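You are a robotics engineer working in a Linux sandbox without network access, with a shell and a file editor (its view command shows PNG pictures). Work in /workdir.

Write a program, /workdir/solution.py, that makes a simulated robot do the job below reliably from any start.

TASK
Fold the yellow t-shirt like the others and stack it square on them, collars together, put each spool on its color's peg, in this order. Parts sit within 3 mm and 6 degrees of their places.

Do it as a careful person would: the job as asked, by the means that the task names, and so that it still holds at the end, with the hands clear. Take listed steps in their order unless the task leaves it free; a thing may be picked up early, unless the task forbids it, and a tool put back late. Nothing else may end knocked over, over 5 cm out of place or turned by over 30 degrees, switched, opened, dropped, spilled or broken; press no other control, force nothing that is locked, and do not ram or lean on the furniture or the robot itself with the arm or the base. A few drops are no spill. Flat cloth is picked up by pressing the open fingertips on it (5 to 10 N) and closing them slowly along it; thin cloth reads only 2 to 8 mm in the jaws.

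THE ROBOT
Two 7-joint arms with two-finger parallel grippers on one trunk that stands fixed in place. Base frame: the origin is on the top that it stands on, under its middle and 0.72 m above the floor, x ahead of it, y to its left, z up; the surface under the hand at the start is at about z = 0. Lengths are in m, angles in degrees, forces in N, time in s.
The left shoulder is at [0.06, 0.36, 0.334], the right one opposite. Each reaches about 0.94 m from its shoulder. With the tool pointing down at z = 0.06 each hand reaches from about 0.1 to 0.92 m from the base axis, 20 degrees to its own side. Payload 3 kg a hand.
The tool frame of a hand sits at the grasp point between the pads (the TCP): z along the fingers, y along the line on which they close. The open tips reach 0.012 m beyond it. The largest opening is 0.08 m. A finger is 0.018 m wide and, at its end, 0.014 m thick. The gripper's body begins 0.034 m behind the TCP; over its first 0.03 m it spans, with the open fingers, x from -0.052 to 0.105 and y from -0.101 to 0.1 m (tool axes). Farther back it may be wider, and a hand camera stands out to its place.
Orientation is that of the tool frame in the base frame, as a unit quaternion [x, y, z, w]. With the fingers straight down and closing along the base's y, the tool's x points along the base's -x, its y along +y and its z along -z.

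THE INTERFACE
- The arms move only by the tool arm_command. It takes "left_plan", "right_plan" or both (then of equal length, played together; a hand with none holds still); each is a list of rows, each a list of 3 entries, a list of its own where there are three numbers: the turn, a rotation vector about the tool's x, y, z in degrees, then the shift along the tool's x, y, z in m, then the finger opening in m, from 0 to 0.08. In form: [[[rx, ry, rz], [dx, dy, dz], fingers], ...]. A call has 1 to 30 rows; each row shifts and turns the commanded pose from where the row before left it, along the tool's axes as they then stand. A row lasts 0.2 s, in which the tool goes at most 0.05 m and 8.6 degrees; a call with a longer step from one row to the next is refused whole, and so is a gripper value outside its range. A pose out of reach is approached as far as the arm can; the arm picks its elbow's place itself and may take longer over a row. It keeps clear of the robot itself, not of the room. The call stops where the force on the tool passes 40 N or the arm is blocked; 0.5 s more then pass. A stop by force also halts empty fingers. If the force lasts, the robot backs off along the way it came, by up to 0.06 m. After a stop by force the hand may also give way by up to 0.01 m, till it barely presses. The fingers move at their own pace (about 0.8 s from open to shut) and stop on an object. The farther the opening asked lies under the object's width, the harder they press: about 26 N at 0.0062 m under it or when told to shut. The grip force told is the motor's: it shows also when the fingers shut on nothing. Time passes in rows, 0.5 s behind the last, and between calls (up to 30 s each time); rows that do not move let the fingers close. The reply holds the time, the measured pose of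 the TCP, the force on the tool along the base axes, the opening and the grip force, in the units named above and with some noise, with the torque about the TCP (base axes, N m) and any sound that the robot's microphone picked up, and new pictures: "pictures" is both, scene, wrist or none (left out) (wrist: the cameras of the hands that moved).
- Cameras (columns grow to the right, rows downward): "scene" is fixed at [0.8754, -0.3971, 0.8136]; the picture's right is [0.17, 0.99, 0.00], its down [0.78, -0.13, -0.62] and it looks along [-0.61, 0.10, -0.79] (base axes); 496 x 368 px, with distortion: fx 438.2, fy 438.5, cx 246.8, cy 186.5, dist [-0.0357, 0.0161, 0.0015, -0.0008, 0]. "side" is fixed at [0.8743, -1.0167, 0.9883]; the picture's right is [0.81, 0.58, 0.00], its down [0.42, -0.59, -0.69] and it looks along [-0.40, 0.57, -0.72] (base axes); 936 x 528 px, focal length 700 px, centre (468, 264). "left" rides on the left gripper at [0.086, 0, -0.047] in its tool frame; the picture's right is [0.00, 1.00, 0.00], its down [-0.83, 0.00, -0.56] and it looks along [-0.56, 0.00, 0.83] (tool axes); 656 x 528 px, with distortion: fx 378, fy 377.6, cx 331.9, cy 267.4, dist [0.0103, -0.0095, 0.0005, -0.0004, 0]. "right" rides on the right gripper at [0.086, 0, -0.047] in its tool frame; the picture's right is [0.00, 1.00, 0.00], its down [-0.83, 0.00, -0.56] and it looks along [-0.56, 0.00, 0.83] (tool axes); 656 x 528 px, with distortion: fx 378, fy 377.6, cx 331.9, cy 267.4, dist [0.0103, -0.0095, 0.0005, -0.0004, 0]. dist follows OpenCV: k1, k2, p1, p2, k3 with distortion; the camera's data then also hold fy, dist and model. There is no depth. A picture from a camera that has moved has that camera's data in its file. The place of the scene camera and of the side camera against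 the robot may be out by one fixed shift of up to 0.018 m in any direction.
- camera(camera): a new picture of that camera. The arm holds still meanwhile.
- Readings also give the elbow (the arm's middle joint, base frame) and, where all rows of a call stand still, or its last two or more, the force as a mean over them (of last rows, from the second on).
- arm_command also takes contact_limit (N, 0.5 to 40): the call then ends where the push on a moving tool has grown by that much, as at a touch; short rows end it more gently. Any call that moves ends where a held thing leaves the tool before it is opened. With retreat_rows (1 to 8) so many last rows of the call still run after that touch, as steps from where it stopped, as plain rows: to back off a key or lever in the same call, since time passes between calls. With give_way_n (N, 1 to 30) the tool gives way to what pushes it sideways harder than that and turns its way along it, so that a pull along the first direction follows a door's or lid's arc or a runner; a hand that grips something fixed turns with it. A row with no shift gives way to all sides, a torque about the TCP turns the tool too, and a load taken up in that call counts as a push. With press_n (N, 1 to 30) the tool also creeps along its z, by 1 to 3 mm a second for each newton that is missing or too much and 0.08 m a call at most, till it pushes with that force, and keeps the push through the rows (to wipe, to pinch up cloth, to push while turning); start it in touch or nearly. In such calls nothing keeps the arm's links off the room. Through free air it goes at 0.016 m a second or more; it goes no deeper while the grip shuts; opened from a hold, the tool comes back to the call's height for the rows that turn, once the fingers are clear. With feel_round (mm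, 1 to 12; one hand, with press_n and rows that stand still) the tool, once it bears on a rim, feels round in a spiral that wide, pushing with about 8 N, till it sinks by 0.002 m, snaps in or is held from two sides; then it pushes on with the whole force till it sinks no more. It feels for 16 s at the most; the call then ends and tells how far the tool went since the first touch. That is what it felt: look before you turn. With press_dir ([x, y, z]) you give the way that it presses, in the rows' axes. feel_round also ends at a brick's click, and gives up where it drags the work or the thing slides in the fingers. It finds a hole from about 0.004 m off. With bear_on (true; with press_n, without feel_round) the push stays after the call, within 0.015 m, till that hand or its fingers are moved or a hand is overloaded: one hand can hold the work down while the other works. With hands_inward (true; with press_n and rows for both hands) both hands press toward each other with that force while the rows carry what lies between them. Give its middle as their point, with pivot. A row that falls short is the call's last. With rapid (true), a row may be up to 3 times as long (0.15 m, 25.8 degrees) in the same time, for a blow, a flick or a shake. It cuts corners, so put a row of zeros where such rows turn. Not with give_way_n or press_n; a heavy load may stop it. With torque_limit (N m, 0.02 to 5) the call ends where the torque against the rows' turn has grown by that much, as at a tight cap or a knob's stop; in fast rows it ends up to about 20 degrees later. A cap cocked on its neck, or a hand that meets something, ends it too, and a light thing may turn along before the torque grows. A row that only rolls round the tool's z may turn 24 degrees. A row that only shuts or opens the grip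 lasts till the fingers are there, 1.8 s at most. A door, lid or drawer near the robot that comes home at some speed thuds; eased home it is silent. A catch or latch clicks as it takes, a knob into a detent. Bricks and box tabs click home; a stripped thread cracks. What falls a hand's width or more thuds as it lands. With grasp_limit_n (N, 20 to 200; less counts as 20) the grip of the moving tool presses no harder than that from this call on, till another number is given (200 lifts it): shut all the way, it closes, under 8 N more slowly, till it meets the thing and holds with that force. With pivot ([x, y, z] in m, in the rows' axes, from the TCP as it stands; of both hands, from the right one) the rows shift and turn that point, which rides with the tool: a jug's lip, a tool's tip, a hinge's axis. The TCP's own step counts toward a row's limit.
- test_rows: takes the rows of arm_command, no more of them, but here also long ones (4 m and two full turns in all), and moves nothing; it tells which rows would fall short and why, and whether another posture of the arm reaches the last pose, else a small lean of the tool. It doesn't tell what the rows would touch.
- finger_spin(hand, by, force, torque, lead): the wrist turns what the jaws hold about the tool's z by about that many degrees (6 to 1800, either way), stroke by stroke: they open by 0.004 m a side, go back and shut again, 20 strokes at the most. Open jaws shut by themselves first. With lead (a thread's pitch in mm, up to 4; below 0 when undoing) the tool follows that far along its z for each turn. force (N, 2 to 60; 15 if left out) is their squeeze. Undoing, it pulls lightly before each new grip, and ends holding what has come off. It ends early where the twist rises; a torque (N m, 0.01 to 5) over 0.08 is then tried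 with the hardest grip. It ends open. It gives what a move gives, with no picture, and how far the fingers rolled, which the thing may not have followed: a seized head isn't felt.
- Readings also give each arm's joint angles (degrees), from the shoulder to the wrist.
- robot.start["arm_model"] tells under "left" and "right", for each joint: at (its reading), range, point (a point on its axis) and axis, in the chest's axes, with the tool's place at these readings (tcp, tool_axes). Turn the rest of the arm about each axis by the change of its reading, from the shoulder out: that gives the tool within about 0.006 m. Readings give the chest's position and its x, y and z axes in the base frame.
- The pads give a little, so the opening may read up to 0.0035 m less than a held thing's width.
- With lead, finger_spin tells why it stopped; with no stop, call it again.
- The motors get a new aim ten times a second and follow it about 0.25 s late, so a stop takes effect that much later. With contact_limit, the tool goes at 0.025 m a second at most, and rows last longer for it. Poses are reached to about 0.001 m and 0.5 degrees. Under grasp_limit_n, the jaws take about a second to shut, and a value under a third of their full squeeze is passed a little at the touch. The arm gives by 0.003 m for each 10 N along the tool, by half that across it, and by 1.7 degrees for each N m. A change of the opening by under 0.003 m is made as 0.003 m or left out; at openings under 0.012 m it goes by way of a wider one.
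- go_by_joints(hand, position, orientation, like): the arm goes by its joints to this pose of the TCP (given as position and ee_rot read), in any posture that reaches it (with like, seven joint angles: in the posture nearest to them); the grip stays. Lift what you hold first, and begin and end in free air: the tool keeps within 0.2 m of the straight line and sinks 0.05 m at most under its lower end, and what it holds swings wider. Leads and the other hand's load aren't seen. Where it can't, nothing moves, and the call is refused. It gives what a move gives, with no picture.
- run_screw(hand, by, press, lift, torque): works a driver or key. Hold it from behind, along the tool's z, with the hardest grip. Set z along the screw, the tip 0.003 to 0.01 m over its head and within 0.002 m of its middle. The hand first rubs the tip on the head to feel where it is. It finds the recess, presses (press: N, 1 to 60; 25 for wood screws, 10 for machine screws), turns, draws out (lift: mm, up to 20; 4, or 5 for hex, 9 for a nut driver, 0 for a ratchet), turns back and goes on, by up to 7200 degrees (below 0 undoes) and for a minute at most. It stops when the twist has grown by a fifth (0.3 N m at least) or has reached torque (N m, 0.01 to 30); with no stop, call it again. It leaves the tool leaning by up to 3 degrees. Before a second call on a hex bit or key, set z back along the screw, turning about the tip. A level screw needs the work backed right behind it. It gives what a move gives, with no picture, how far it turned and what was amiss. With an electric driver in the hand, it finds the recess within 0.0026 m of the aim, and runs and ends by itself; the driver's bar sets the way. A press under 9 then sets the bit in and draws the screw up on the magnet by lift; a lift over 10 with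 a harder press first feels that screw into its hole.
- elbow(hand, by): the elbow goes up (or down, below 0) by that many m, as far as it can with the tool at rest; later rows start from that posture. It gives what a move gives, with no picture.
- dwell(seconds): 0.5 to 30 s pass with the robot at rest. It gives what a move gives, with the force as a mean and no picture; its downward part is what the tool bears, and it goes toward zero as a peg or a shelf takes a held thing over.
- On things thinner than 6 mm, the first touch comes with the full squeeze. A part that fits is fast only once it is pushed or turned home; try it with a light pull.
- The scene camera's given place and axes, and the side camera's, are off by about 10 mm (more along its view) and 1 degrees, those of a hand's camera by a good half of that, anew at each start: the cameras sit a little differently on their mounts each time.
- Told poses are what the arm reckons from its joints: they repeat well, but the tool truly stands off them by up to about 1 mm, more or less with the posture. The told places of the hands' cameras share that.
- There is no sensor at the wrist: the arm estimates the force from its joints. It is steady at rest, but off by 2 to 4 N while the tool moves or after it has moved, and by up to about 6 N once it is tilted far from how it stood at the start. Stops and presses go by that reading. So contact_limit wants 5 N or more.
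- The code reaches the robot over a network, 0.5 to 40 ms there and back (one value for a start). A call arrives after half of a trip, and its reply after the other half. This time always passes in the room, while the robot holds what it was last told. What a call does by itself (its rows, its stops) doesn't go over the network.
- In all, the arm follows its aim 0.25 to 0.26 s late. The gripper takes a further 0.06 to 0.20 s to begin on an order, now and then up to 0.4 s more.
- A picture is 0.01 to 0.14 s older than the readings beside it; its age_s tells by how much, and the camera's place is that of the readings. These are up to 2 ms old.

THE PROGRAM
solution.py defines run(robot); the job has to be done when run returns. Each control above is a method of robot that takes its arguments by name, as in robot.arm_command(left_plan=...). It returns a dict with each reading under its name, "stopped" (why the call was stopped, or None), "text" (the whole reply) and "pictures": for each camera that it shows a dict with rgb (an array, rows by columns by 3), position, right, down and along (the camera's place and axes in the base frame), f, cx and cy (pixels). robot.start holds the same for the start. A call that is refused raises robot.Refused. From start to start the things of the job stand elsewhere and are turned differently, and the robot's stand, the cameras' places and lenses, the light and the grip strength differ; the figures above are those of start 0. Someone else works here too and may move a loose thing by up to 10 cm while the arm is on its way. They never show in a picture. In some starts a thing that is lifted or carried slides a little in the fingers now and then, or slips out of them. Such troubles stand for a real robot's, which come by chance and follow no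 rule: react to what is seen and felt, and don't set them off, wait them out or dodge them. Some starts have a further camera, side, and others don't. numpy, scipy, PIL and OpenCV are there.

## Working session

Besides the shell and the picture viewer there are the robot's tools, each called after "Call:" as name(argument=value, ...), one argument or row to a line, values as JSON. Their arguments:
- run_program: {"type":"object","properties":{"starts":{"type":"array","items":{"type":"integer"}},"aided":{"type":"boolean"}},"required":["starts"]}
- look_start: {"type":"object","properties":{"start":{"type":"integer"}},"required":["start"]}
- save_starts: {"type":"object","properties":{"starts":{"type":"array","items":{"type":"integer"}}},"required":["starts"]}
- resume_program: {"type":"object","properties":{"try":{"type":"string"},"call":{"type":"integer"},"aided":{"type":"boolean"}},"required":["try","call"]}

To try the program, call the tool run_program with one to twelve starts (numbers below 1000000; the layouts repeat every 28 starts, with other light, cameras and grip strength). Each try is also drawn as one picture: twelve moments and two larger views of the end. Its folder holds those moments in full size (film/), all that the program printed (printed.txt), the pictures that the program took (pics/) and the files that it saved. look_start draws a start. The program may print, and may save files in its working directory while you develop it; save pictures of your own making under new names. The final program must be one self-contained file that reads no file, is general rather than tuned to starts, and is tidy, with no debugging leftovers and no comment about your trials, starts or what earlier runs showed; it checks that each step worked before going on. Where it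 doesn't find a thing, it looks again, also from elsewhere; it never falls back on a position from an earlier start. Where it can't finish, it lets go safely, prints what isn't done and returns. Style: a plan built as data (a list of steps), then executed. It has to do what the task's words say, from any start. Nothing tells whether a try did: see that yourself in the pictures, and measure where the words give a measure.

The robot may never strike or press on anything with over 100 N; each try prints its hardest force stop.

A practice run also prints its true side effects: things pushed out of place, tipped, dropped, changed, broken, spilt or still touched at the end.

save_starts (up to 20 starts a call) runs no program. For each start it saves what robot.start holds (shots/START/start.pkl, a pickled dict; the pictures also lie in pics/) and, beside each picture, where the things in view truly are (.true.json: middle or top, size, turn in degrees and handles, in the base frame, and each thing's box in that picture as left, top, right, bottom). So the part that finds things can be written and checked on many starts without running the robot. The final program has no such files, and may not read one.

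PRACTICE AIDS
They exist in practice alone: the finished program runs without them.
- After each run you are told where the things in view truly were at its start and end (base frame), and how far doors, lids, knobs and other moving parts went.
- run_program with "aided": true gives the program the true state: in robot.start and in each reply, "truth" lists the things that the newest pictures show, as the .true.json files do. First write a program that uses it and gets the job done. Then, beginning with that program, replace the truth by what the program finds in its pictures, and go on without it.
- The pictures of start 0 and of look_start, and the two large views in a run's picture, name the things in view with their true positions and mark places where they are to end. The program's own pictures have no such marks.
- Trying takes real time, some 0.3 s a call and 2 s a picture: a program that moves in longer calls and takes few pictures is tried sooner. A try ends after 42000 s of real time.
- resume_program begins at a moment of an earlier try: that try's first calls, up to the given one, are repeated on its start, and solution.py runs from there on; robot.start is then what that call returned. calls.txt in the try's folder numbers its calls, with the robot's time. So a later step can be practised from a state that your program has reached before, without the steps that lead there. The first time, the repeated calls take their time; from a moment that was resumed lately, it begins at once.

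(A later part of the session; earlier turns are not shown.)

```bash
cd /workdir; cat dev/p1_base.py dev/p8_run.py
```

```text
"""Fold the yellow t-shirt onto the pile, then put each spool on the peg of its colour.

Lengths are in metres and angles in degrees, in the robot's base frame.
"""
import contextlib
import itertools
import math
from dataclasses import dataclass, field, replace
from typing import Callable

import cv2
import numpy as np
from scipy.ndimage import gaussian_filter1d
from scipy.optimize import least_squares, linear_sum_assignment
from scipy.spatial import KDTree
from scipy.spatial.transform import Rotation

HANDS = ("left", "right")
UP = np.array([0.0, 0.0, 1.0])
FULL_OPENING = 0.08
TIP = 0.012                                     # the fingertips' reach beyond the TCP
LENS_PLACE = np.array([0.086, 0.0, -0.047])     # the hand camera, in the tool frame
LENS_AXIS = np.array([-0.56, 0.0, 0.83])
CLOTH_HEIGHT = 0.004                            # the upper face of cloth that lies on the table


class StepFailed(Exception):
    """A step could not be completed."""


class NotSeen(StepFailed):
    """A picture does not show what was looked for."""


class Blocked(StepFailed):
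    """Another attempt would be of no use while things stand as they do."""


def down(yaw=0.0, pitch=0.0, roll=0.0):
    """Fingers down, leaning by pitch toward -x and by roll toward +y, then turned by yaw."""
    lean = Rotation.from_euler("yxz", [pitch, roll, yaw], degrees=True)
    return lean * Rotation.from_quat([0, 1, 0, 0])


def heading(angle):
    """The level unit vector at this angle from the x axis."""
    return np.array([math.cos(math.radians(angle)), math.sin(math.radians(angle)), 0.0])


def at_height(point, z):
    return np.array([point[0], point[1], z])


def distance(a, b):
    """The level distance between two points."""
    return math.hypot(a[0] - b[0], a[1] - b[1])


@dataclass
class Frame:
    """A level frame: s runs along its heading and t to the left of that."""
    origin: np.ndarray
    angle: float

    def point(self, s, t, z=0.0):
        return at_height(self.origin, z) + s * heading(self.angle) + t * heading(self.angle + 90)

    def local(self, points):
        axes = np.array([heading(self.angle)[:2], heading(self.angle + 90)[:2]])
        return (np.asarray(points)[..., :2] - self.origin[:2]) @ axes.T


@dataclass
class Pose:
    """A hand's TCP, orientation and opening; None stands for 'as it is'."""
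    position: np.ndarray = None
    rotation: Rotation = None
    opening: float = None

    def completed(self, other):
        return replace(other, **{name: value for name, value in vars(self).items() if value is not None})


# ---------------------------------------------------------------- the plan

@dataclass
class Step:
    """One step of the plan. Its action checks its own result; after a failure, recover makes ready to try again."""
    name: str
    action: Callable
    recover: Callable
    attempts: int = 2
    arguments: tuple = ()


LOOKING = [
    Step("find the yellow shirt", locate_shirt, rest_hands),
    Step("calibrate the right camera", learn_mount, rest_hands, arguments=("right",)),
    Step("find the pegs", measure_pegs, rest_hands),
    Step("calibrate the left camera", learn_mount, rest_hands, arguments=("left",)),
    Step("measure the pile", measure_pile, rest_hands),
    Step("measure the shirt", measure_shirt, rest_hands),
]
FOLDING = [
    Step("fold the shirt's left side in", fold_side_in, lay_cloth_down, attempts=3),
    Step("fold the shirt's right side in", fold_other_side_in, lay_cloth_down),
    Step("measure the pile again", measure_pile, rest_hands),
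    Step("lay the shirt folded on the pile", stack, lay_cloth_down, attempts=3),
    Step("have the shirt square on the pile", check_stack, rest_hands, attempts=1),
]
LEAVING = [Step("take the hands away", rest_hands, rest_hands)]


def spool_steps(job):
    return [Step(f"put the {peg.name(palest(job.pegs))} spool on its peg", put_on_peg, put_spool_away,
                 attempts=6, arguments=(peg,)) for peg in job.pegs]


def perform(job, step):
    """Try a step till it works; returns whether it did."""
    troubles = (StepFailed, job.rig.robot.Refused)
    for attempt in range(1, step.attempts + 1):
        try:
            step.action(job, *step.arguments)
            return True
        except troubles as trouble:
            blocked = isinstance(trouble, Blocked)
            print(f"{step.name}, attempt {attempt}: {trouble}")
        try:
            step.recover(job)
        except troubles as trouble:
            print(f"{step.name}, recovery: {trouble}")
        if blocked:
            break
    return False


def execute(job, steps):
    """Perform steps that build on each other; returns those that are left undone."""
    return list(itertools.dropwhile(lambda step: perform(job, step), steps))


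def run(robot):
    job = Job(Rig(robot))
    undone = execute(job, LOOKING + FOLDING)
    postponed = [step for step in spool_steps(job) if not perform(job, step)]
    undone += [step for step in postponed + LEAVING if not perform(job, step)]
    for step in undone:
        print("Not done:", step.name)
    if not job.pegs:
        print("Not done: put the spools on their pegs")
```

```bash
cd /workdir; cat dev/p3_rig.py dev/p5_fold.py
```

```text
# ---------------------------------------------------------------- motion

def tip_at(point, rotation, opening=None):
    """The pose that puts the fingertips on a point."""
    return Pose(point - rotation.apply([0, 0, TIP]), rotation, opening)


def fingertips(pose):
    return pose.position + pose.rotation.apply([0, 0, TIP])


def raised(pose, height):
    return replace(pose, position=pose.position + height * UP)


def lifted(pose, z):
    """The pose raised to that height, and by 0.04 at least."""
    return raised(pose, max(z - pose.position[2], 0.04))


def aimed_at(point, away, rotation):
    """The pose from which the hand camera looks straight at a point from that far away."""
    return Pose(point - rotation.apply(LENS_PLACE + away * LENS_AXIS), rotation, FULL_OPENING)


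def overlooking(point, height, yaw=0.0):
    """The pose that holds the hand camera that high over a point, with the fingers out of the way."""
    rotation = down(yaw, 25)
    return Pose(at_height(point, height) - rotation.apply(LENS_PLACE), rotation, FULL_OPENING)


class Rig:
    """The two arms with their cameras. A path is a list of poses; the hands' paths are played in step."""

    ROWS_PER_CALL = 30

    def __init__(self, robot):
        self.robot, self.reply = robot, robot.start
        self.asked = dict.fromkeys(HANDS, FULL_OPENING)
        self.mounts = {hand: np.zeros(6) for hand in HANDS}

    def pose(self, hand):
        return Pose(np.array(self.reply[hand + "_position"]), Rotation.from_quat(self.reply[hand + "_ee_rot"]),
                    self.reply[hand + "_finger_gap"])

    def shifted(self, hand, shift, opening=None):
        return Pose(self.pose(hand).position + shift, opening=opening)

    def rows(self, paths, step, turn):
        """The rows of each hand, with at most that step and turn in a row."""
        now = {hand: replace(self.pose(hand), opening=self.asked[hand]) for hand in paths}
        plans = {hand: [] for hand in paths}
        for poses in itertools.zip_longest(*paths.values(), fillvalue=Pose()):
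            goals = {hand: pose.completed(now[hand]) for hand, pose in zip(paths, poses)}
            shifts = {hand: goals[hand].position - now[hand].position for hand in paths}
            turns = {hand: (now[hand].rotation.inv() * goals[hand].rotation).as_rotvec(degrees=True) for hand in paths}
            count = max(1, *(math.ceil(max(np.linalg.norm(shifts[hand]) / step, np.linalg.norm(turns[hand]) / turn))
                             for hand in paths))
            for hand, index in itertools.product(paths, range(count)):
                facing = now[hand].rotation * Rotation.from_rotvec(turns[hand] * index / count, degrees=True)
                opening = np.interp(index + 1, [0, count], [now[hand].opening, goals[hand].opening])
                plans[hand].append([(turns[hand] / count).tolist(), facing.inv().apply(shifts[hand] / count).tolist(),
                                    float(np.clip(opening, 0, FULL_OPENING))])
            now = goals
        return plans

    def attempt(self, paths, step=0.045, **options):
        """Follow the paths; returns why the arms ended early, or None."""
        plans = self.rows(paths, step, turn=8.0)
        for first in range(0, max(map(len, plans.values())), self.ROWS_PER_CALL):
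            part = {hand: rows[first:first + self.ROWS_PER_CALL] for hand, rows in plans.items()}
            self.reply = self.robot.arm_command(**{hand + "_plan": rows for hand, rows in part.items()}, **options)
            self.asked.update({hand: rows[-1][2] for hand, rows in part.items()})
            if self.reply["stopped"]:
                return self.reply["stopped"]
            if "out of reach" in self.reply["text"]:
                return "a pose is out of reach"
        return None

    def move(self, paths, step=0.045, **options):
        trouble = self.attempt(paths, step, **options)
        if trouble:
            raise StepFailed(trouble)

    def unwind(self, hand, pose):
        """Go to a pose by the joints if the arm can, in the posture nearest to the one that it began in."""
        with contextlib.suppress(self.robot.Refused):
            self.reply = self.robot.go_by_joints(hand=hand, position=pose.position.tolist(),
                                                 orientation=pose.rotation.as_quat().tolist(),
                                                 like=list(self.robot.start[hand + "_joint angles"]))

    def can_follow(self, paths):
        plans = self.rows(paths, step=0.3, turn=45.0)
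        reply = self.robot.test_rows(**{hand + "_plan": rows for hand, rows in plans.items()})
        return "fall short" not in reply["text"]

    def look(self, hand):
        self.reply = self.robot.dwell(seconds=0.5)
        return View(self.robot.camera(camera=hand)["pictures"][hand], self.pose(hand), self.mounts[hand])

    def search(self, hand, poses, find):
        """Look from one pose after another till find makes something of the view."""
        for pose in poses:
            self.attempt({hand: [pose]})
            try:
                return find(self.look(hand))
            except NotSeen as error:
                missing = error
        raise missing


def lookouts(point, height):
    """Poses to look at a point from: straight over it first, then from higher up and from round about."""
    shifts = [(0, 0, 0), (0.03, 0, 0.08), (0.04, 0.1, 0.08), (0.04, -0.1, 0.08), (0.12, 0, 0.05)]
    return [overlooking(point + shift, height + shift[2]) for shift in np.array(shifts)]


# ---------------------------------------------------------------- folding

REST = {"left": Pose(np.array([0.45, 0.38, 0.32]), down(0, 20), FULL_OPENING),
        "right": Pose(np.array([0.47, -0.50, 0.30]), down(0, 20), FULL_OPENING)}
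SIDES = {"left": 1, "right": -1}
PRESS = 7.0                 # N on the cloth while it is pinched up
LAYER = 0.0007              # the least that a layer of cloth adds to the opening
BITE = 0.028                # how much of an edge goes into the jaws
LANDING_HEIGHT = 0.04       # a fold is let go this high, so that the hand's body stays over the spools
STRIP_SHIFT = 0.045         # the strip is made this far left of the shirt's middle, away from the spools
STRIP_HOLD = 0.04           # the hands take the strip this far to either side of its middle
STRIP_LEAN = 34.0           # side by side on the strip, the hands lean apart this much for the wrists to have room
CREEP = 0.011               # the folded shirt comes to lie this far beyond where its ends are set down
NEAR_PITCH = {"left": 12.0, "right": 0.0}       # the left hand works at the collar, close to its own shoulder
UNROLL = {"left": 0.011, "right": 0.017}        # the first flap unrolls by this much when the shirt is turned over
BEND = {"left": 0.009, "right": 0.015}          # the second fold's bend takes up this much cloth


@dataclass
class Job:
    """What is known of the scene."""
    rig: Rig
    middle: np.ndarray = None
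    shirt: Shirt = None
    pile: Pile = None
    outline: Outline = None
    pegs: list = ()
    spools: dict = field(default_factory=dict)
    missed_grips: list = field(default_factory=list)

    def cloth(self):
        """The yellow shirt's outline on the table; it is looked at anew after each touch."""
        if self.outline is None:
            self.rig.move({"right": [REST["right"]]})
            self.outline = self.rig.search("left", lookouts(self.middle, 0.53),
                                           lambda view: yellow_outline(view, self.middle).whole())
        return self.outline


def rest_hands(job):
    """Take both hands up and aside, into easy postures."""
    rig = job.rig
    rig.attempt({hand: [rig.shifted(hand, max(0.2 - rig.pose(hand).position[2], 0) * UP)] for hand in HANDS})
    for hand in reversed(HANDS):
        rig.unwind(hand, REST[hand])
        rig.move({hand: [REST[hand]]})


def lay_cloth_down(job):
    """After a failure: lower what the hands still hold, let it go and take them up."""
    rig, job.outline = job.rig, None
    holding = [hand for hand in HANDS if rig.asked[hand] < 0.012]
    if any(rig.pose(hand).opening > 0.001 for hand in holding):
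        rig.attempt({hand: [rig.shifted(hand, min(0.08 - rig.pose(hand).position[2], 0) * UP)] for hand in holding},
                    contact_limit=10)
    rig.attempt({hand: [Pose(opening=max(rig.asked[hand], 0.04)), Pose(), Pose()] for hand in HANDS})
    rest_hands(job)


def locate_shirt(job):
    ahead = np.array([0.365, -0.08, 0.0])
    job.rig.move({"right": [REST["right"]]})
    job.middle = job.rig.search("left", lookouts(ahead, 0.53), lambda view: yellow_outline(view, ahead).centre)


def learn_mount(job, hand):
    """Work out how the hand's camera sits on its mount, from views of the spread shirt."""
    rig, spot = job.rig, job.middle + [0.035, 0, 0]
    rig.move({other: [REST[other]] for other in HANDS if other != hand})
    views = []
    for yaw, pitch, away in ((0, 25, 0.45), (35, 20, 0.27), (0, 0, 0.24), (-80, 15, 0.25)):
        rig.attempt({hand: [aimed_at(spot, away, down(yaw * SIDES[hand], pitch))]})
        views.append(rig.look(hand))
    mount, misfit = fit_mount(views, spot, CLOTH_HEIGHT)
    rig.move({hand: [REST[hand]]})
    if misfit > 0.0006:
        raise StepFailed("the views of the shirt do not agree")
    rig.mounts[hand] = mount


def measure_pile(job):
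    rig, beside, job.outline = job.rig, job.middle + [0.03, 0.38, 0], None
    centre = rig.search("left", lookouts(beside, 0.45), lambda view: pile_outline(view, beside, 0.04).centre)
    rig.attempt({"left": [overlooking(centre - [0, 0.15, 0], 0.38)]})
    aslant = rig.look("left")
    job.pile = rig.search("left", lookouts(centre, 0.38),
                          lambda view: find_pile(view, centre, level_of(aslant, view, centre)))


def measure_shirt(job):
    job.shirt = job.rig.search("left", lookouts(job.middle, 0.53), lambda view: find_shirt(view, job.middle))
    job.middle = job.shirt.frame.point(job.shirt.length / 2, 0)


def check_hold(rig, hands):
    empty = [hand for hand in hands if rig.pose(hand).opening < 0.001]
    if empty:
        raise StepFailed(f"the {empty[0]} hand has no cloth")


def gather(rig, holds, slide):
    """Press the open fingertips on the cloth at the holds and shut them, sliding by that much meanwhile."""
    rig.move({hand: [hold] for hand, hold in holds.items()})
    for _ in range(4):
        rig.move({hand: [Pose()] * 5 for hand in holds}, press_n=PRESS)
        if all(rig.reply[hand + "_ft_force"][2] > 0.7 * PRESS for hand in holds):
            break
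    shares = np.linspace(0, 1, 6)[1:]
    rig.attempt({hand: [rig.shifted(hand, share * slide + 1e-5 * UP, hold.opening + share * (0.012 - hold.opening))
                        for share in shares] for hand, hold in holds.items()}, press_n=PRESS)
    rig.move({hand: [rig.shifted(hand, 0.003 * UP), Pose(opening=0.0), Pose(), Pose()] for hand in holds})


def pinch(job, holds, layers, slide, aside):
    """Pinch the cloth up at the holds. A hand that gets too few layers tries again, moved aside by its shift."""
    rig, job.outline = job.rig, None
    rig.move({hand: [raised(hold, 0.07)] for hand, hold in holds.items()})
    gather(rig, holds, slide)
    for attempt in (1, 2):
        thin = {hand: replace(hold, position=hold.position + attempt * aside[hand])
                for hand, hold in holds.items() if rig.pose(hand).opening < layers * LAYER}
        if thin:
            rig.move({hand: [Pose(opening=hold.opening)] for hand, hold in thin.items()})
            rig.move({hand: [raised(hold, 0.01)] for hand, hold in thin.items()})
            gather(rig, thin, slide)
    check_hold(rig, holds)


def pinch_left_edge(job, edges, layers, roll=0):
    """Pinch the shirt's left edge at each hand's (s, t); returns the t at which each hand then holds it."""
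    frame, opening, holds = job.shirt.frame, 0.042, {}
    for hand, (s, t) in edges.items():
        off_pile = np.abs(job.pile.frame.local(frame.point(s, t))) - [job.pile.length / 2, job.pile.width / 2]
        outer_finger = t + min(opening - BITE, np.linalg.norm(np.maximum(off_pile, 0)) - 0.032)
        holds[hand] = tip_at(frame.point(s, outer_finger - opening / 2, 0.007),
                             down(frame.angle, NEAR_PITCH[hand], roll), opening)
    inward = -heading(frame.angle + 90)
    pinch(job, holds, layers, (opening - 0.012) / 2 * inward, dict.fromkeys(holds, 0.003 * inward))
    return {hand: frame.local(job.rig.pose(hand).position)[1] for hand in holds}


@dataclass
class Swing:
    """One hand's part in a fold: it holds the cloth at s, that far from the fold's line at t."""
    s: float
    line: float
    radius: float


def swing_paths(frame, swings, stages):
    return {hand: [tip_at(frame.point(swing.s, swing.line + out * swing.radius, max(up * swing.radius, LANDING_HEIGHT)),
                          down(frame.angle, pitch[hand == "right"], roll)) for out, up, pitch, roll in stages]
            for hand, swing in swings.items()}


# The stages of a swing: way left of the line and height (both in radii), the left and right hand's pitch, and roll.
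RISE = [(0.55, 0.6, (10, 6), 0), (0, 0.95, (5, 12), 0)]
DRAG = [(0.52, 0.85, (26, 0), 0), (0, 0.95, (18, 0), -12)]
FALL = [(-0.6, 0.6, (5, 12), 10), (-0.9, 0, (5, 12), 20)]


def land(job, swings):
    """Bring the held edge down to the right of the fold's line, let it go and draw the fingers on and up."""
    rig, frame = job.rig, job.shirt.frame
    rig.move(swing_paths(frame, swings, FALL), step=0.025)
    check_hold(rig, swings)
    onward = -0.035 * heading(frame.angle + 90)
    rig.move({hand: [Pose(opening=0.03), rig.shifted(hand, onward + 0.01 * UP),
                     replace(rig.shifted(hand, onward + 0.08 * UP), rotation=down(0, 8))] for hand in swings},
             step=0.025)


def loose_edges(job):
    """Where the left edge still lies beyond the first fold's line: (s, t) by the hand that takes it."""
    shirt, outline = job.shirt, job.cloth()
    stations = {"left": shirt.sleeve_s + 0.022, "right": shirt.length - 0.023}
    edges = {hand: (s, outline.across(shirt.frame, s)[1]) for hand, s in stations.items()}
    return {hand: (s, t) for hand, (s, t) in edges.items() if t > job.pile.width / 2 + 0.03}


def fold_side_in(job):
    edges = loose_edges(job)
    if edges:
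        held = pinch_left_edge(job, edges, layers=2)
        lines = {hand: job.pile.width / 2 - UNROLL[hand] for hand in HANDS}
        swings = {hand: Swing(s, lines[hand], max(held[hand] - lines[hand], 0.02)) for hand, (s, _) in edges.items()}
        job.rig.move(swing_paths(job.shirt.frame, swings, RISE), step=0.025)
        check_hold(job.rig, swings)
        land(job, swings)
    if loose_edges(job):
        raise StepFailed("the left side is not folded in")


def right_edges(job, outlines):
    """The t of the right sleeve's tip (by the left hand's outline) and of the right side near the hem."""
    shirt = job.shirt
    sleeve = shirt.frame.local(outlines["left"].edge)
    return {"left": sleeve[sleeve[:, 0] < shirt.length / 2, 1].min(),
            "right": outlines["right"].across(shirt.frame, shirt.length - 0.04)[0]}


def turn_over(job):
    """Lift the folded left edge, draw the shirt to the left and lay it face up on its right side."""
    rig, shirt, frame, outline = job.rig, job.shirt, job.shirt.frame, job.cloth()
    stations = {"left": 0.07, "right": shirt.length - 0.033}
    reaches = {"left": shirt.sleeve_reach, "right": shirt.half_width}
    flaps = {hand: reach - job.pile.width / 2 - BEND[hand] for hand, reach in reaches.items()}
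    before = right_edges(job, dict.fromkeys(HANDS, outline))
    edges = {hand: (s, outline.across(frame, s)[1]) for hand, s in stations.items()}
    held = pinch_left_edge(job, edges, layers=4, roll=-3)
    swings = {hand: Swing(s, STRIP_SHIFT + job.pile.width / 2, held[hand] - before[hand] - flaps[hand])
              for hand, s in stations.items()}
    rig.move({hand: [rig.shifted(hand, 0.04 * UP)] + path for hand, path in swing_paths(frame, swings, DRAG).items()},
             step=0.03)
    check_hold(rig, HANDS)
    after = right_edges(job, {hand: yellow_outline(rig.look(hand), job.middle) for hand in HANDS})
    for hand, swing in swings.items():
        swing.line = after[hand] + flaps[hand]
    land(job, swings)


def is_strip(job):
    stations = np.linspace(0.12, 0.88, 12) * job.shirt.length
    return all(np.ptp(job.cloth().across(job.shirt.frame, s)) < job.pile.width + 0.05 for s in stations)


def fold_other_side_in(job):
    if not is_strip(job):
        turn_over(job)
    if not is_strip(job):
        raise StepFailed("the right side is not folded in")


def strip_frame(job):
    """The frame along the middle of the folded strip, from its collar end, and the strip's length."""
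    outline, frame = job.cloth(), job.shirt.frame
    (collar, _), (hem, _) = outline.bounds(frame)
    near, far = (frame.point(s, np.mean(outline.across(frame, s))) for s in (collar + 0.05, hem - 0.04))
    frame = Frame(near, math.degrees(math.atan2(far[1] - near[1], far[0] - near[0])))
    (collar, _), (hem, _) = outline.bounds(frame)
    return Frame(frame.point(collar, 0), frame.angle), hem - collar


def crosswise(angle, hand, out=STRIP_LEAN, back=0.0):
    """The jaws close along that heading; the wrist leans outward, and the fingers back toward the collar."""
    return down(angle - 90 * SIDES[hand], -out, -back * SIDES[hand])


def lift_strip(job):
    """Pinch the strip's middle and peel it off the table; returns how far out each hand holds it, and its hang.

    The jaws begin wide open, so that they gather the sleeves' lower edges too and these cannot swing out."""
    def over(hand, s, t, z, back=0.0, opening=None):
        return tip_at(frame.point(s, SIDES[hand] * t, z), crosswise(frame.angle, hand, back=back), opening)

    def rise(hand, t):
        stages = [(0.3, 0.5 * hang), (0.9, 0.9 * hang), (1.0, job.pile.height + hang + 0.035)]
        return [over(hand, middle - 0.1 * share, t, z, 20 * share) for share, z in stages]

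    rig, (frame, length) = job.rig, strip_frame(job)
    middle, hang, leftward = length / 2, (length - FULL_OPENING) / 2, heading(frame.angle + 90)
    holds = {hand: over(hand, middle, STRIP_HOLD, 0.014, opening=FULL_OPENING) for hand in HANDS}
    rig.move({hand: [over(hand, middle, 0.2, 0.17)] for hand in HANDS})
    rig.move({hand: [raised(hold, 0.07)] for hand, hold in holds.items()})
    if not rig.can_follow({hand: [hold] + rise(hand, STRIP_HOLD) for hand, hold in holds.items()}):
        raise StepFailed("the arms could not lift the strip from these postures")
    pinch(job, holds, 8, np.zeros(3), {hand: 0.008 * side * leftward for hand, side in SIDES.items()})
    rig.move({hand: [rig.shifted(hand, 0.03 * UP)] for hand in HANDS}, step=0.02)
    check_hold(rig, HANDS)
    spread = {hand: abs(frame.local(fingertips(rig.pose(hand)))[1]) + 0.002 for hand in HANDS}
    rig.move({hand: rise(hand, spread[hand]) for hand in HANDS}, step=0.03)
    return spread, hang


def laying_paths(job, spread, hang):
    """Paths within reach that touch the hanging ends down at the pile's collar end and lay the fold at its other end.

    Their last two poses are for the opened fingers: they stroke the pinched fold flat, and rise. The hands lean and
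    twist only as much as they must: at first to keep off the left shoulder, at last for the right arm's reach."""
    def path(hand, out, last_back):
        return [tip_at(pile.frame.point(first + s, SIDES[hand] * spread[hand], pile.height + z),
                       crosswise(pile.frame.angle + (1 - share) * twist, hand, out, back + share * (last_back - back)))
                for s, z, share in stages]

    pile, first = job.pile, -job.pile.length / 2 - CREEP
    stages = [(-0.003, hang + 0.035, 0), (0.002, hang, 0), (0.5 * hang, 0.62 * hang, 0.5), (hang - 0.008, 0.036, 1),
              (hang - 0.006, 0.03, 1), (hang + 0.05, 0.027, 1), (hang + 0.06, 0.11, 1)]
    beginnings = [(20, 0), (35, 0), (35, -24), (50, -24), (65, -24), (0, 0)]
    right_leans = [(STRIP_LEAN, 0), (STRIP_LEAN, -20), (40, -15), (45, -30)]
    for (back, twist), right_lean in itertools.product(beginnings, right_leans):
        paths = {"left": path("left", STRIP_LEAN, 0), "right": path("right", *right_lean)}
        if job.rig.can_follow(paths):
            return paths
    raise StepFailed("the pile is out of reach")


def stack(job):
    """Lift the strip by its middle and lay it, folded in half, on the pile."""
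    rig = job.rig
    if not is_strip(job):
        raise Blocked("the shirt no longer lies folded into a strip")
    paths = laying_paths(job, *lift_strip(job))
    rig.move({hand: path[:1] + [Pose()] * 3 for hand, path in paths.items()}, step=0.03)
    check_hold(rig, HANDS)
    if rig.attempt({hand: path[1:-2] for hand, path in paths.items()}, step=0.025):
        rig.attempt({hand: path[-4:-2] for hand, path in paths.items()}, step=0.025)
    rig.attempt({hand: [Pose(opening=0.03)] + path[-2:] for hand, path in paths.items()}, step=0.015)
    rig.attempt({hand: [tip_at(job.pile.frame.point(0.06, side * 0.16, 0.22), down(-45 * side, 0), 0.03)]
                 for hand, side in SIDES.items()})


def check_stack(job):
    pile, centre = job.pile, job.pile.frame.origin
    rest_hands(job)
    outline = job.rig.search("left", lookouts(centre, 0.45),
                             lambda view: yellow_outline(view, centre, pile.height + 0.02, (0.5, 0.5)).whole())
    low, high = outline.bounds(pile.frame)
    half = np.array([pile.length, pile.width]) / 2
    if max(np.abs(low + half).max(), np.abs(high - half).max()) > 0.025:
        raise StepFailed("the folded shirt is not square on the pile")
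```

```bash
cd /workdir; cat dev/p2_camera.py dev/p4_cloth.py; cat dev/dbg2.py; diff dev/old/r028/p5_fold.py dev/p5_fold.py
```

```text
# ---------------------------------------------------------------- pictures

class View:
    """One picture of a hand camera, with its geometry corrected for the camera's true mount."""

    def __init__(self, picture, hand, mount):
        self.picture, self.hand, self.rgb = picture, hand, picture["rgb"]
        told = Rotation.from_matrix(np.column_stack([picture[k] for k in ("right", "down", "along")]))
        self.position = np.asarray(picture["position"]) + told.apply(mount[:3])
        self.axes = (told * Rotation.from_rotvec(mount[3:])).as_matrix()
        self.matrix = np.array([[picture["f"], 0, picture["cx"]],
                                [0, picture.get("fy", picture["f"]), picture["cy"]], [0, 0, 1.0]])
        self.dist = np.asarray(picture.get("dist", np.zeros(5)), float)

    def remounted(self, mount):
        return View(self.picture, self.hand, mount)

    def project(self, points):
        """The pixels of points; those behind the camera or far out of its view land outside the picture."""
        local = (np.asarray(points, float) - self.position) @ self.axes
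        depth = np.maximum(local[..., 2], 1e-4)
        x, y = np.clip(local[..., 0] / depth, -1.3, 1.3), np.clip(local[..., 1] / depth, -1.3, 1.3)
        k1, k2, p1, p2, k3 = self.dist
        r2 = x * x + y * y
        radial = 1 + r2 * (k1 + r2 * (k2 + r2 * k3))
        u = x * radial + 2 * p1 * x * y + p2 * (r2 + 2 * x * x)
        v = y * radial + p1 * (r2 + 2 * y * y) + 2 * p2 * x * y
        return np.stack([u, v], -1) * np.diag(self.matrix)[:2] + self.matrix[:2, 2]

    def rays(self, pixels):
        flat = cv2.undistortPoints(np.asarray(pixels, float).reshape(-1, 1, 2), self.matrix, self.dist)[:, 0]
        return np.column_stack([flat, np.ones(len(flat))]) @ self.axes.T

    def ground(self, pixels, z):
        """Where the pixels' rays meet the level plane at height z."""
        rays = self.rays(pixels)
        return self.position + rays * ((z - self.position[2]) / rays[:, 2:])

    def clear(self):
        """The pixels that the fingers do not hide."""
        mask = np.full(self.rgb.shape[:2], 255, np.uint8)
        for side in (-1, 1):
            inner = self.hand.opening / 2 - 0.002
            corners = [(x, side * (inner + y), z) for x in (-0.011, 0.011)
                       for y, z in ((0, 0.013), (0.018, 0.013), (0, -0.012), (0.008, -0.035), (0.04, -0.035))]
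            pixels = self.project(self.hand.position + self.hand.rotation.apply(corners))
            cv2.fillConvexPoly(mask, cv2.convexHull(pixels.astype(np.int32)), 0)
        return cv2.erode(mask, np.ones((13, 13), np.uint8))

    def sample(self, points):
        """The colours at a grid of points, and which of the points are in sight."""
        pixels = self.project(points).astype(np.float32)
        return (cv2.remap(self.rgb, pixels, None, cv2.INTER_LINEAR),
                cv2.remap(self.clear(), pixels, None, cv2.INTER_LINEAR) == 255)


class Plan:
    """A view redrawn from above on the level plane at height z: rows run along x and columns along y."""

    def __init__(self, view, centre, size, z, cell=0.001):
        self.cell, self.z = cell, z
        self.corner = np.asarray(centre[:2], float) - np.asarray(size) / 2
        rows, columns = np.mgrid[:round(size[0] / cell), :round(size[1] / cell)]
        self.rgb, self.seen = view.sample(self.points(np.stack([columns, rows], -1)))
        self.hsv = cv2.cvtColor(cv2.GaussianBlur(self.rgb, (0, 0), 0.8), cv2.COLOR_RGB2HSV)

    def points(self, cells):
        """The places of cells, each given as column and row."""
        xy = self.corner + np.asarray(cells, float)[..., ::-1] * self.cell
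        return np.concatenate([xy, np.full(xy.shape[:-1] + (1,), self.z)], -1)

    def cells(self, points):
        return ((np.asarray(points)[..., :2] - self.corner) / self.cell)[..., ::-1]

    def index(self, point):
        """The row and column of a point."""
        return tuple(self.cells(point).round().astype(int)[::-1])


def disc(radius):
    return cv2.getStructuringElement(cv2.MORPH_ELLIPSE, (2 * radius + 1, 2 * radius + 1))


def contours_of(mask):
    found = cv2.findContours(mask.astype(np.uint8), cv2.RETR_EXTERNAL, cv2.CHAIN_APPROX_NONE)[0]
    return sorted(found, key=cv2.contourArea, reverse=True)


def filled(contour, shape):
    return cv2.drawContours(np.zeros(shape[:2], np.uint8), [contour], -1, 1, -1) > 0


def is_yellow(hsv):
    return (hsv[..., 0] >= 14) & (hsv[..., 0] <= 33) & (hsv[..., 1] > 125) & (hsv[..., 2] > 55)


def weave(plan):
    """The fine texture of a plan, free of shading."""
    grey = cv2.cvtColor(plan.rgb, cv2.COLOR_RGB2GRAY).astype(np.float32)
    return cv2.GaussianBlur(grey, (0, 0), 1.0) / (cv2.GaussianBlur(grey, (0, 0), 6) + 1) - 1


def match_weave(first, second, centre, z, search):
    """Pairs of pixels, one in each view, that show the same spot of the yellow cloth."""
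    plans = [Plan(view, centre, (0.5, 0.5), z) for view in (first, second)]
    half = 16
    usable = cv2.erode((plans[0].seen & plans[1].seen & is_yellow(plans[0].hsv)).astype(np.uint8),
                       np.ones((2 * half + 1,) * 2, np.uint8))
    a, b = map(weave, plans)
    margin, pairs = half + search, []
    for row, column in itertools.product(range(margin, 500 - margin, 20), repeat=2):
        if not usable[row, column]:
            continue
        score = cv2.matchTemplate(b[row - margin:row + margin + 1, column - margin:column + margin + 1],
                                  a[row - half:row + half + 1, column - half:column + half + 1],
                                  cv2.TM_CCOEFF_NORMED)
        _, best, _, (j, i) = cv2.minMaxLoc(score)
        if best > 0.5 and 0 < i < 2 * search and 0 < j < 2 * search:
            peak = [(p - n) / (2 * (p + n - 2 * best) - 1e-9)
                    for p, n in ((score[i, j - 1], score[i, j + 1]), (score[i - 1, j], score[i + 1, j]))]
            pairs.append([(column, row), (column + j - search + peak[0], row + i - search + peak[1])])
    spots = plans[0].points(np.reshape(pairs, (-1, 2, 2)))
    return first.project(spots[:, 0]), second.project(spots[:, 1])


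def fit_mount(views, centre, z):
    """The camera's shift and turn on its mount that make its views of flat cloth agree, and their misfit."""
    mount, misfit = np.zeros(6), math.inf
    for search in (32, 5):
        now = [view.remounted(mount) for view in views]
        matches = [(i, j, *match_weave(now[i], now[j], centre, z, search))
                   for i, j in itertools.combinations(range(len(views)), 2)]
        matches = [match for match in matches if len(match[2]) >= 8]
        if len(matches) < len(views):
            return mount, math.inf

        def gaps(guess):
            trial = [view.remounted(guess) for view in views]
            apart = [(trial[i].ground(p, z) - trial[j].ground(q, z))[:, :2].ravel() for i, j, p, q in matches]
            return np.concatenate(apart + [guess * 0.02])

        fit = least_squares(gaps, mount, loss="soft_l1", f_scale=0.0005, x_scale=0.01)
        mount, misfit = fit.x, np.median(np.abs(fit.fun))
    return mount, misfit


# ---------------------------------------------------------------- finding the shirts

class Outline:
    """The outline of the largest patch of a mask on a plan."""

    def __init__(self, plan, mask):
        patches = contours_of(cv2.morphologyEx((mask & plan.seen).astype(np.uint8), cv2.MORPH_OPEN, disc(2)))
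        if not patches or cv2.contourArea(patches[0]) * plan.cell ** 2 < 0.004:
            raise NotSeen("no garment is in view")
        self.plan, self.mask = plan, filled(patches[0], mask.shape)
        self.area = self.mask.sum() * plan.cell ** 2
        self.edge = plan.points(patches[0][:, 0])
        self.centre = plan.points(np.argwhere(self.mask).mean(axis=0)[::-1])
        in_sight = cv2.erode(plan.seen.astype(np.uint8), disc(3), borderValue=0)
        self.cut = (in_sight[patches[0][:, 0, 1], patches[0][:, 0, 0]] == 0).sum() > 25

    def whole(self):
        if self.cut:
            raise NotSeen("a garment is partly out of view")
        return self

    def mirror_frame(self, angles):
        """The frame on the outline's centre whose heading is its best axis of symmetry."""
        tree = KDTree(self.edge[:, :2])

        def lopsidedness(angle):
            frame = Frame(self.centre, angle)
            s, t = frame.local(self.edge[::3]).T
            return np.minimum(tree.query(frame.point(s[:, None], -t[:, None])[:, :2])[0], 0.01).mean()

        return Frame(self.centre, min(angles, key=lopsidedness))

    def bounds(self, frame):
        """The least and the greatest s and t."""
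        local = frame.local(self.edge)
        return local.min(axis=0), local.max(axis=0)

    def across(self, frame, s):
        """The t of the right and of the left edge at s."""
        local = frame.local(self.edge)
        t = local[np.abs(local[:, 0] - s) < 0.002, 1]
        if len(t) < 2:
            raise NotSeen("a garment is shorter than expected")
        return t.min(), t.max()


def yellow_outline(view, centre, z=CLOTH_HEIGHT, size=(0.7, 0.8)):
    plan = Plan(view, centre, size, z)
    return Outline(plan, is_yellow(plan.hsv))


@dataclass
class Shirt:
    """The shirt as it lay spread out; s runs from the collar to the hem."""
    frame: Frame
    length: float
    half_width: float
    sleeve_s: float
    sleeve_reach: float


def find_shirt(view, centre):
    outline = yellow_outline(view, centre).whole()
    frame = outline.mirror_frame(np.arange(-45, 45, 0.25))
    (collar, right), (hem, left) = outline.bounds(frame)
    frame = Frame(frame.point(collar, (left + right) / 2), frame.angle)
    local = frame.local(outline.edge)
    shirt = Shirt(frame, hem - collar, np.ptp(outline.across(frame, 0.85 * (hem - collar))) / 2,
                  local[local[:, 1].argmax(), 0], (left - right) / 2)
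    if shirt.sleeve_s > shirt.length / 2 or shirt.sleeve_reach < 1.2 * shirt.half_width:
        raise NotSeen("no shirt lies spread out with its collar toward the robot")
    return shirt


@dataclass
class Pile:
    """The top shirt of the pile; s runs from its middle away from the collar."""
    frame: Frame
    length: float
    width: float
    height: float


def pile_outline(view, centre, z):
    """The outline of the patch of one colour, other than yellow, that is shaped like a folded shirt."""
    plan = Plan(view, centre, (0.6, 0.6), z)
    coloured = plan.seen & (plan.hsv[..., 1] > 75) & (plan.hsv[..., 2] > 20) & ~is_yellow(plan.hsv)
    hue = plan.hsv[..., 0].astype(int)
    for band in np.argsort(-np.bincount(hue[coloured] // 10, minlength=18))[:4]:
        mask = coloured & (np.abs((hue - 10 * band + 85) % 180 - 90) < 16)
        patches = contours_of(cv2.morphologyEx(mask.astype(np.uint8), cv2.MORPH_OPEN, disc(2)))
        if patches:
            hull = cv2.convexHull(patches[0])
            narrow, long = sorted(np.array(cv2.minAreaRect(hull)[1]) * plan.cell)
            if 0.12 < narrow and long < 0.34 and cv2.contourArea(hull) * plan.cell ** 2 > 0.85 * narrow * long:
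                outline = Outline(plan, filled(hull, mask.shape))
                if not outline.cut:
                    return outline
    raise NotSeen("no pile is in view")


def level_of(first, second, centre):
    """The height at which two views of the cloth round a point agree best."""
    def agreement(z):
        a, b = (weave(Plan(view, centre, (0.14, 0.14), z)) for view in (first, second))
        return np.corrcoef(a.ravel(), b.ravel())[0, 1]

    return max(np.arange(0.01, 0.12, 0.002), key=agreement)


def find_pile(view, centre, height):
    outline = pile_outline(view, centre, height)
    frame = outline.mirror_frame(np.arange(-90, 90, 0.5))
    low, high = outline.bounds(frame)
    frame = Frame(frame.point(*(low + high) / 2), frame.angle)
    s, t = frame.local(outline.plan.points(np.argwhere(outline.mask)[:, ::-1])).T
    brightness = outline.plan.hsv[..., 2][outline.mask]
    if brightness[s < -0.05].mean() > brightness[s > 0.05].mean():     # the collar makes its end the darker one
        frame.angle += 180
    return Pile(frame, *(high - low), height)

import pickle
_look, _attempt, _n, _perform, _survey = Rig.look, Rig.attempt, [0], perform, survey
def _log(*a):
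    with open("log.txt", "a") as f: print(*a, file=f)
def look(self, hand):
    v = _look(self, hand)
    pickle.dump(dict(pic=v.picture, hand=(v.hand.position, v.hand.rotation.as_quat(), v.hand.opening), mount=self.mounts[hand], clock=self.reply["clock"], truth=self.reply.get("truth")), open("v%03d%s.pkl" % (_n[0], hand[0]), "wb"))
    _n[0] += 1
    return v
def attempt(self, paths, step=0.045, **options):
    why = _attempt(self, paths, step, **options)
    _log("t=%.1f v%d %s %s | " % (self.reply["clock"], _n[0], options, why and why[:90]) + " ".join("%s %s F=%s gap=%.4f g=%.0f q=%s" % (h[0], self.pose(h).position.round(4), np.round(self.reply[h + "_ft_force"], 1), self.pose(h).opening, self.reply[h + "_grip_force"], ",".join("%.0f" % q for q in self.reply[h + "_joint angles"])) for h in paths))
    if why and "changed by as much" not in why: _log(self.reply["text"])
    return why
def perform(job, step):
    _log("#STEP", step.name); ok = _perform(job, step)
    if "pile" in step.name: _log("#PILE", job.pile)
    return ok
def survey(job):
    _survey(job); _log("#SURVEY", [(p.name(palest(job.pegs)), s.middle.round(3).tolist(), s.angle) for p, s in job.spools.items()], sum(not p.filled for p in job.pegs))
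Rig.look, Rig.attempt = look, attempt
_can = Rig.can_follow
def can_follow(self, paths):
    ok = _can(self, paths)
    if len(paths) == 2: _log("#CAN", ok)
    return ok
Rig.can_follow = can_follow
11d10
< UNROLL = 0.017              # the first flap is made this much wider, as it unrolls when the shirt is turned over
15c14
< STRIP_LEAN = 30.0           # side by side on the strip, the hands lean apart by this much
---
> STRIP_LEAN = 34.0           # side by side on the strip, the hands lean apart this much for the wrists to have room
17a17,18
> UNROLL = {"left": 0.011, "right": 0.017}        # the first flap unrolls by this much when the shirt is turned over
> BEND = {"left": 0.009, "right": 0.015}          # the second fold's bend takes up this much cloth
40,43d40
<     def half_strip(self, hand):
<         """Half the folded strip's width at a hand's end; it is less at the shoulders, which spread again later."""
<         return self.pile.width / 2 - (0.004 if hand == "left" else 0.0)
< 
48c45
<     rig.attempt({hand: [Pose(at_height(rig.pose(hand).position, max(rig.pose(hand).position[2], 0.2)))] for hand in HANDS})
---
>     rig.attempt({hand: [rig.shifted(hand, max(0.2 - rig.pose(hand).position[2], 0) * UP)] for hand in HANDS})
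59c56
<         rig.attempt({hand: [Pose(at_height(rig.pose(hand).position, min(rig.pose(hand).position[2], 0.08)))] for hand in holding},
---
>         rig.attempt({hand: [rig.shifted(hand, min(0.08 - rig.pose(hand).position[2], 0) * UP)] for hand in holding},
174c171,172
<                      replace(rig.shifted(hand, onward + 0.08 * UP), rotation=down(0, 8))] for hand in swings}, step=0.025)
---
>                      replace(rig.shifted(hand, onward + 0.08 * UP), rotation=down(0, 8))] for hand in swings},
>              step=0.025)
182c180
<     return {hand: (s, t) for hand, (s, t) in edges.items() if t > job.half_strip(hand) + 0.03}
---
>     return {hand: (s, t) for hand, (s, t) in edges.items() if t > job.pile.width / 2 + 0.03}
188c186,187
<         held, lines = pinch_left_edge(job, edges, layers=2), {hand: job.half_strip(hand) - UNROLL for hand in HANDS}
---
>         held = pinch_left_edge(job, edges, layers=2)
>         lines = {hand: job.pile.width / 2 - UNROLL[hand] for hand in HANDS}
210c209
<     flaps = {hand: reach - job.half_strip(hand) - UNROLL for hand, reach in reaches.items()}
---
>     flaps = {hand: reach - job.pile.width / 2 - BEND[hand] for hand, reach in reaches.items()}
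258a258,261
>     def rise(hand, t):
>         stages = [(0.3, 0.5 * hang), (0.9, 0.9 * hang), (1.0, job.pile.height + hang + 0.035)]
>         return [over(hand, middle - 0.1 * share, t, z, 20 * share) for share, z in stages]
> 
261d263
<     rig.move({hand: [over(hand, middle, 0.2, 0.17)] for hand in HANDS})
262a265,268
>     rig.move({hand: [over(hand, middle, 0.2, 0.17)] for hand in HANDS})
>     rig.move({hand: [raised(hold, 0.07)] for hand, hold in holds.items()})
>     if not rig.can_follow({hand: [hold] + rise(hand, STRIP_HOLD) for hand, hold in holds.items()}):
>         raise StepFailed("the arms could not lift the strip from these postures")
267,269c273
<     rise = [(0.3, 0.5 * hang), (0.9, 0.9 * hang), (1.0, job.pile.height + hang + 0.035)]
<     rig.move({hand: [over(hand, middle - 0.1 * share, spread[hand], z, 20 * share) for share, z in rise]
<               for hand in HANDS}, step=0.03)
---
>     rig.move({hand: rise(hand, spread[hand]) for hand in HANDS}, step=0.03)
311c315
<     pile = job.pile
---
>     pile, centre = job.pile, job.pile.frame.origin
313,314c317,318
<     outline = job.rig.search("left", lookouts(pile.frame.origin, 0.45),
<                              lambda view: yellow_outline(view, pile.frame.origin, pile.height + 0.02, (0.5, 0.5)).whole())
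---
>     outline = job.rig.search("left", lookouts(centre, 0.45),
>                              lambda view: yellow_outline(view, centre, pile.height + 0.02, (0.5, 0.5)).whole())
```

```bash
cd /workdir; ls runs | tail -40; cat runs/031_start84/log.txt | grep -n -A40 "lay the shirt folded" | cut -c1-330 | head -80
```

```text
025_start25
025_start3
025_start4
026_start11
026_start13
027_start11
027_start13
028_start56
028_start57
028_start58
028_start59
028_start60
028_start64
028_start66
028_start73
028_start74
028_start77
028_start78
028_start81
029_start11
029_start13
029_start2
030_start11
030_start13
030_start3
031_start103
031_start107
031_start108
031_start110
031_start88
031_start89
031_start90
031_start91
031_start93
031_start95
031_start97
031_start99
032_start11
032_start22
032_start3cat: runs/031_start84/log.txt: No such file or directory
```

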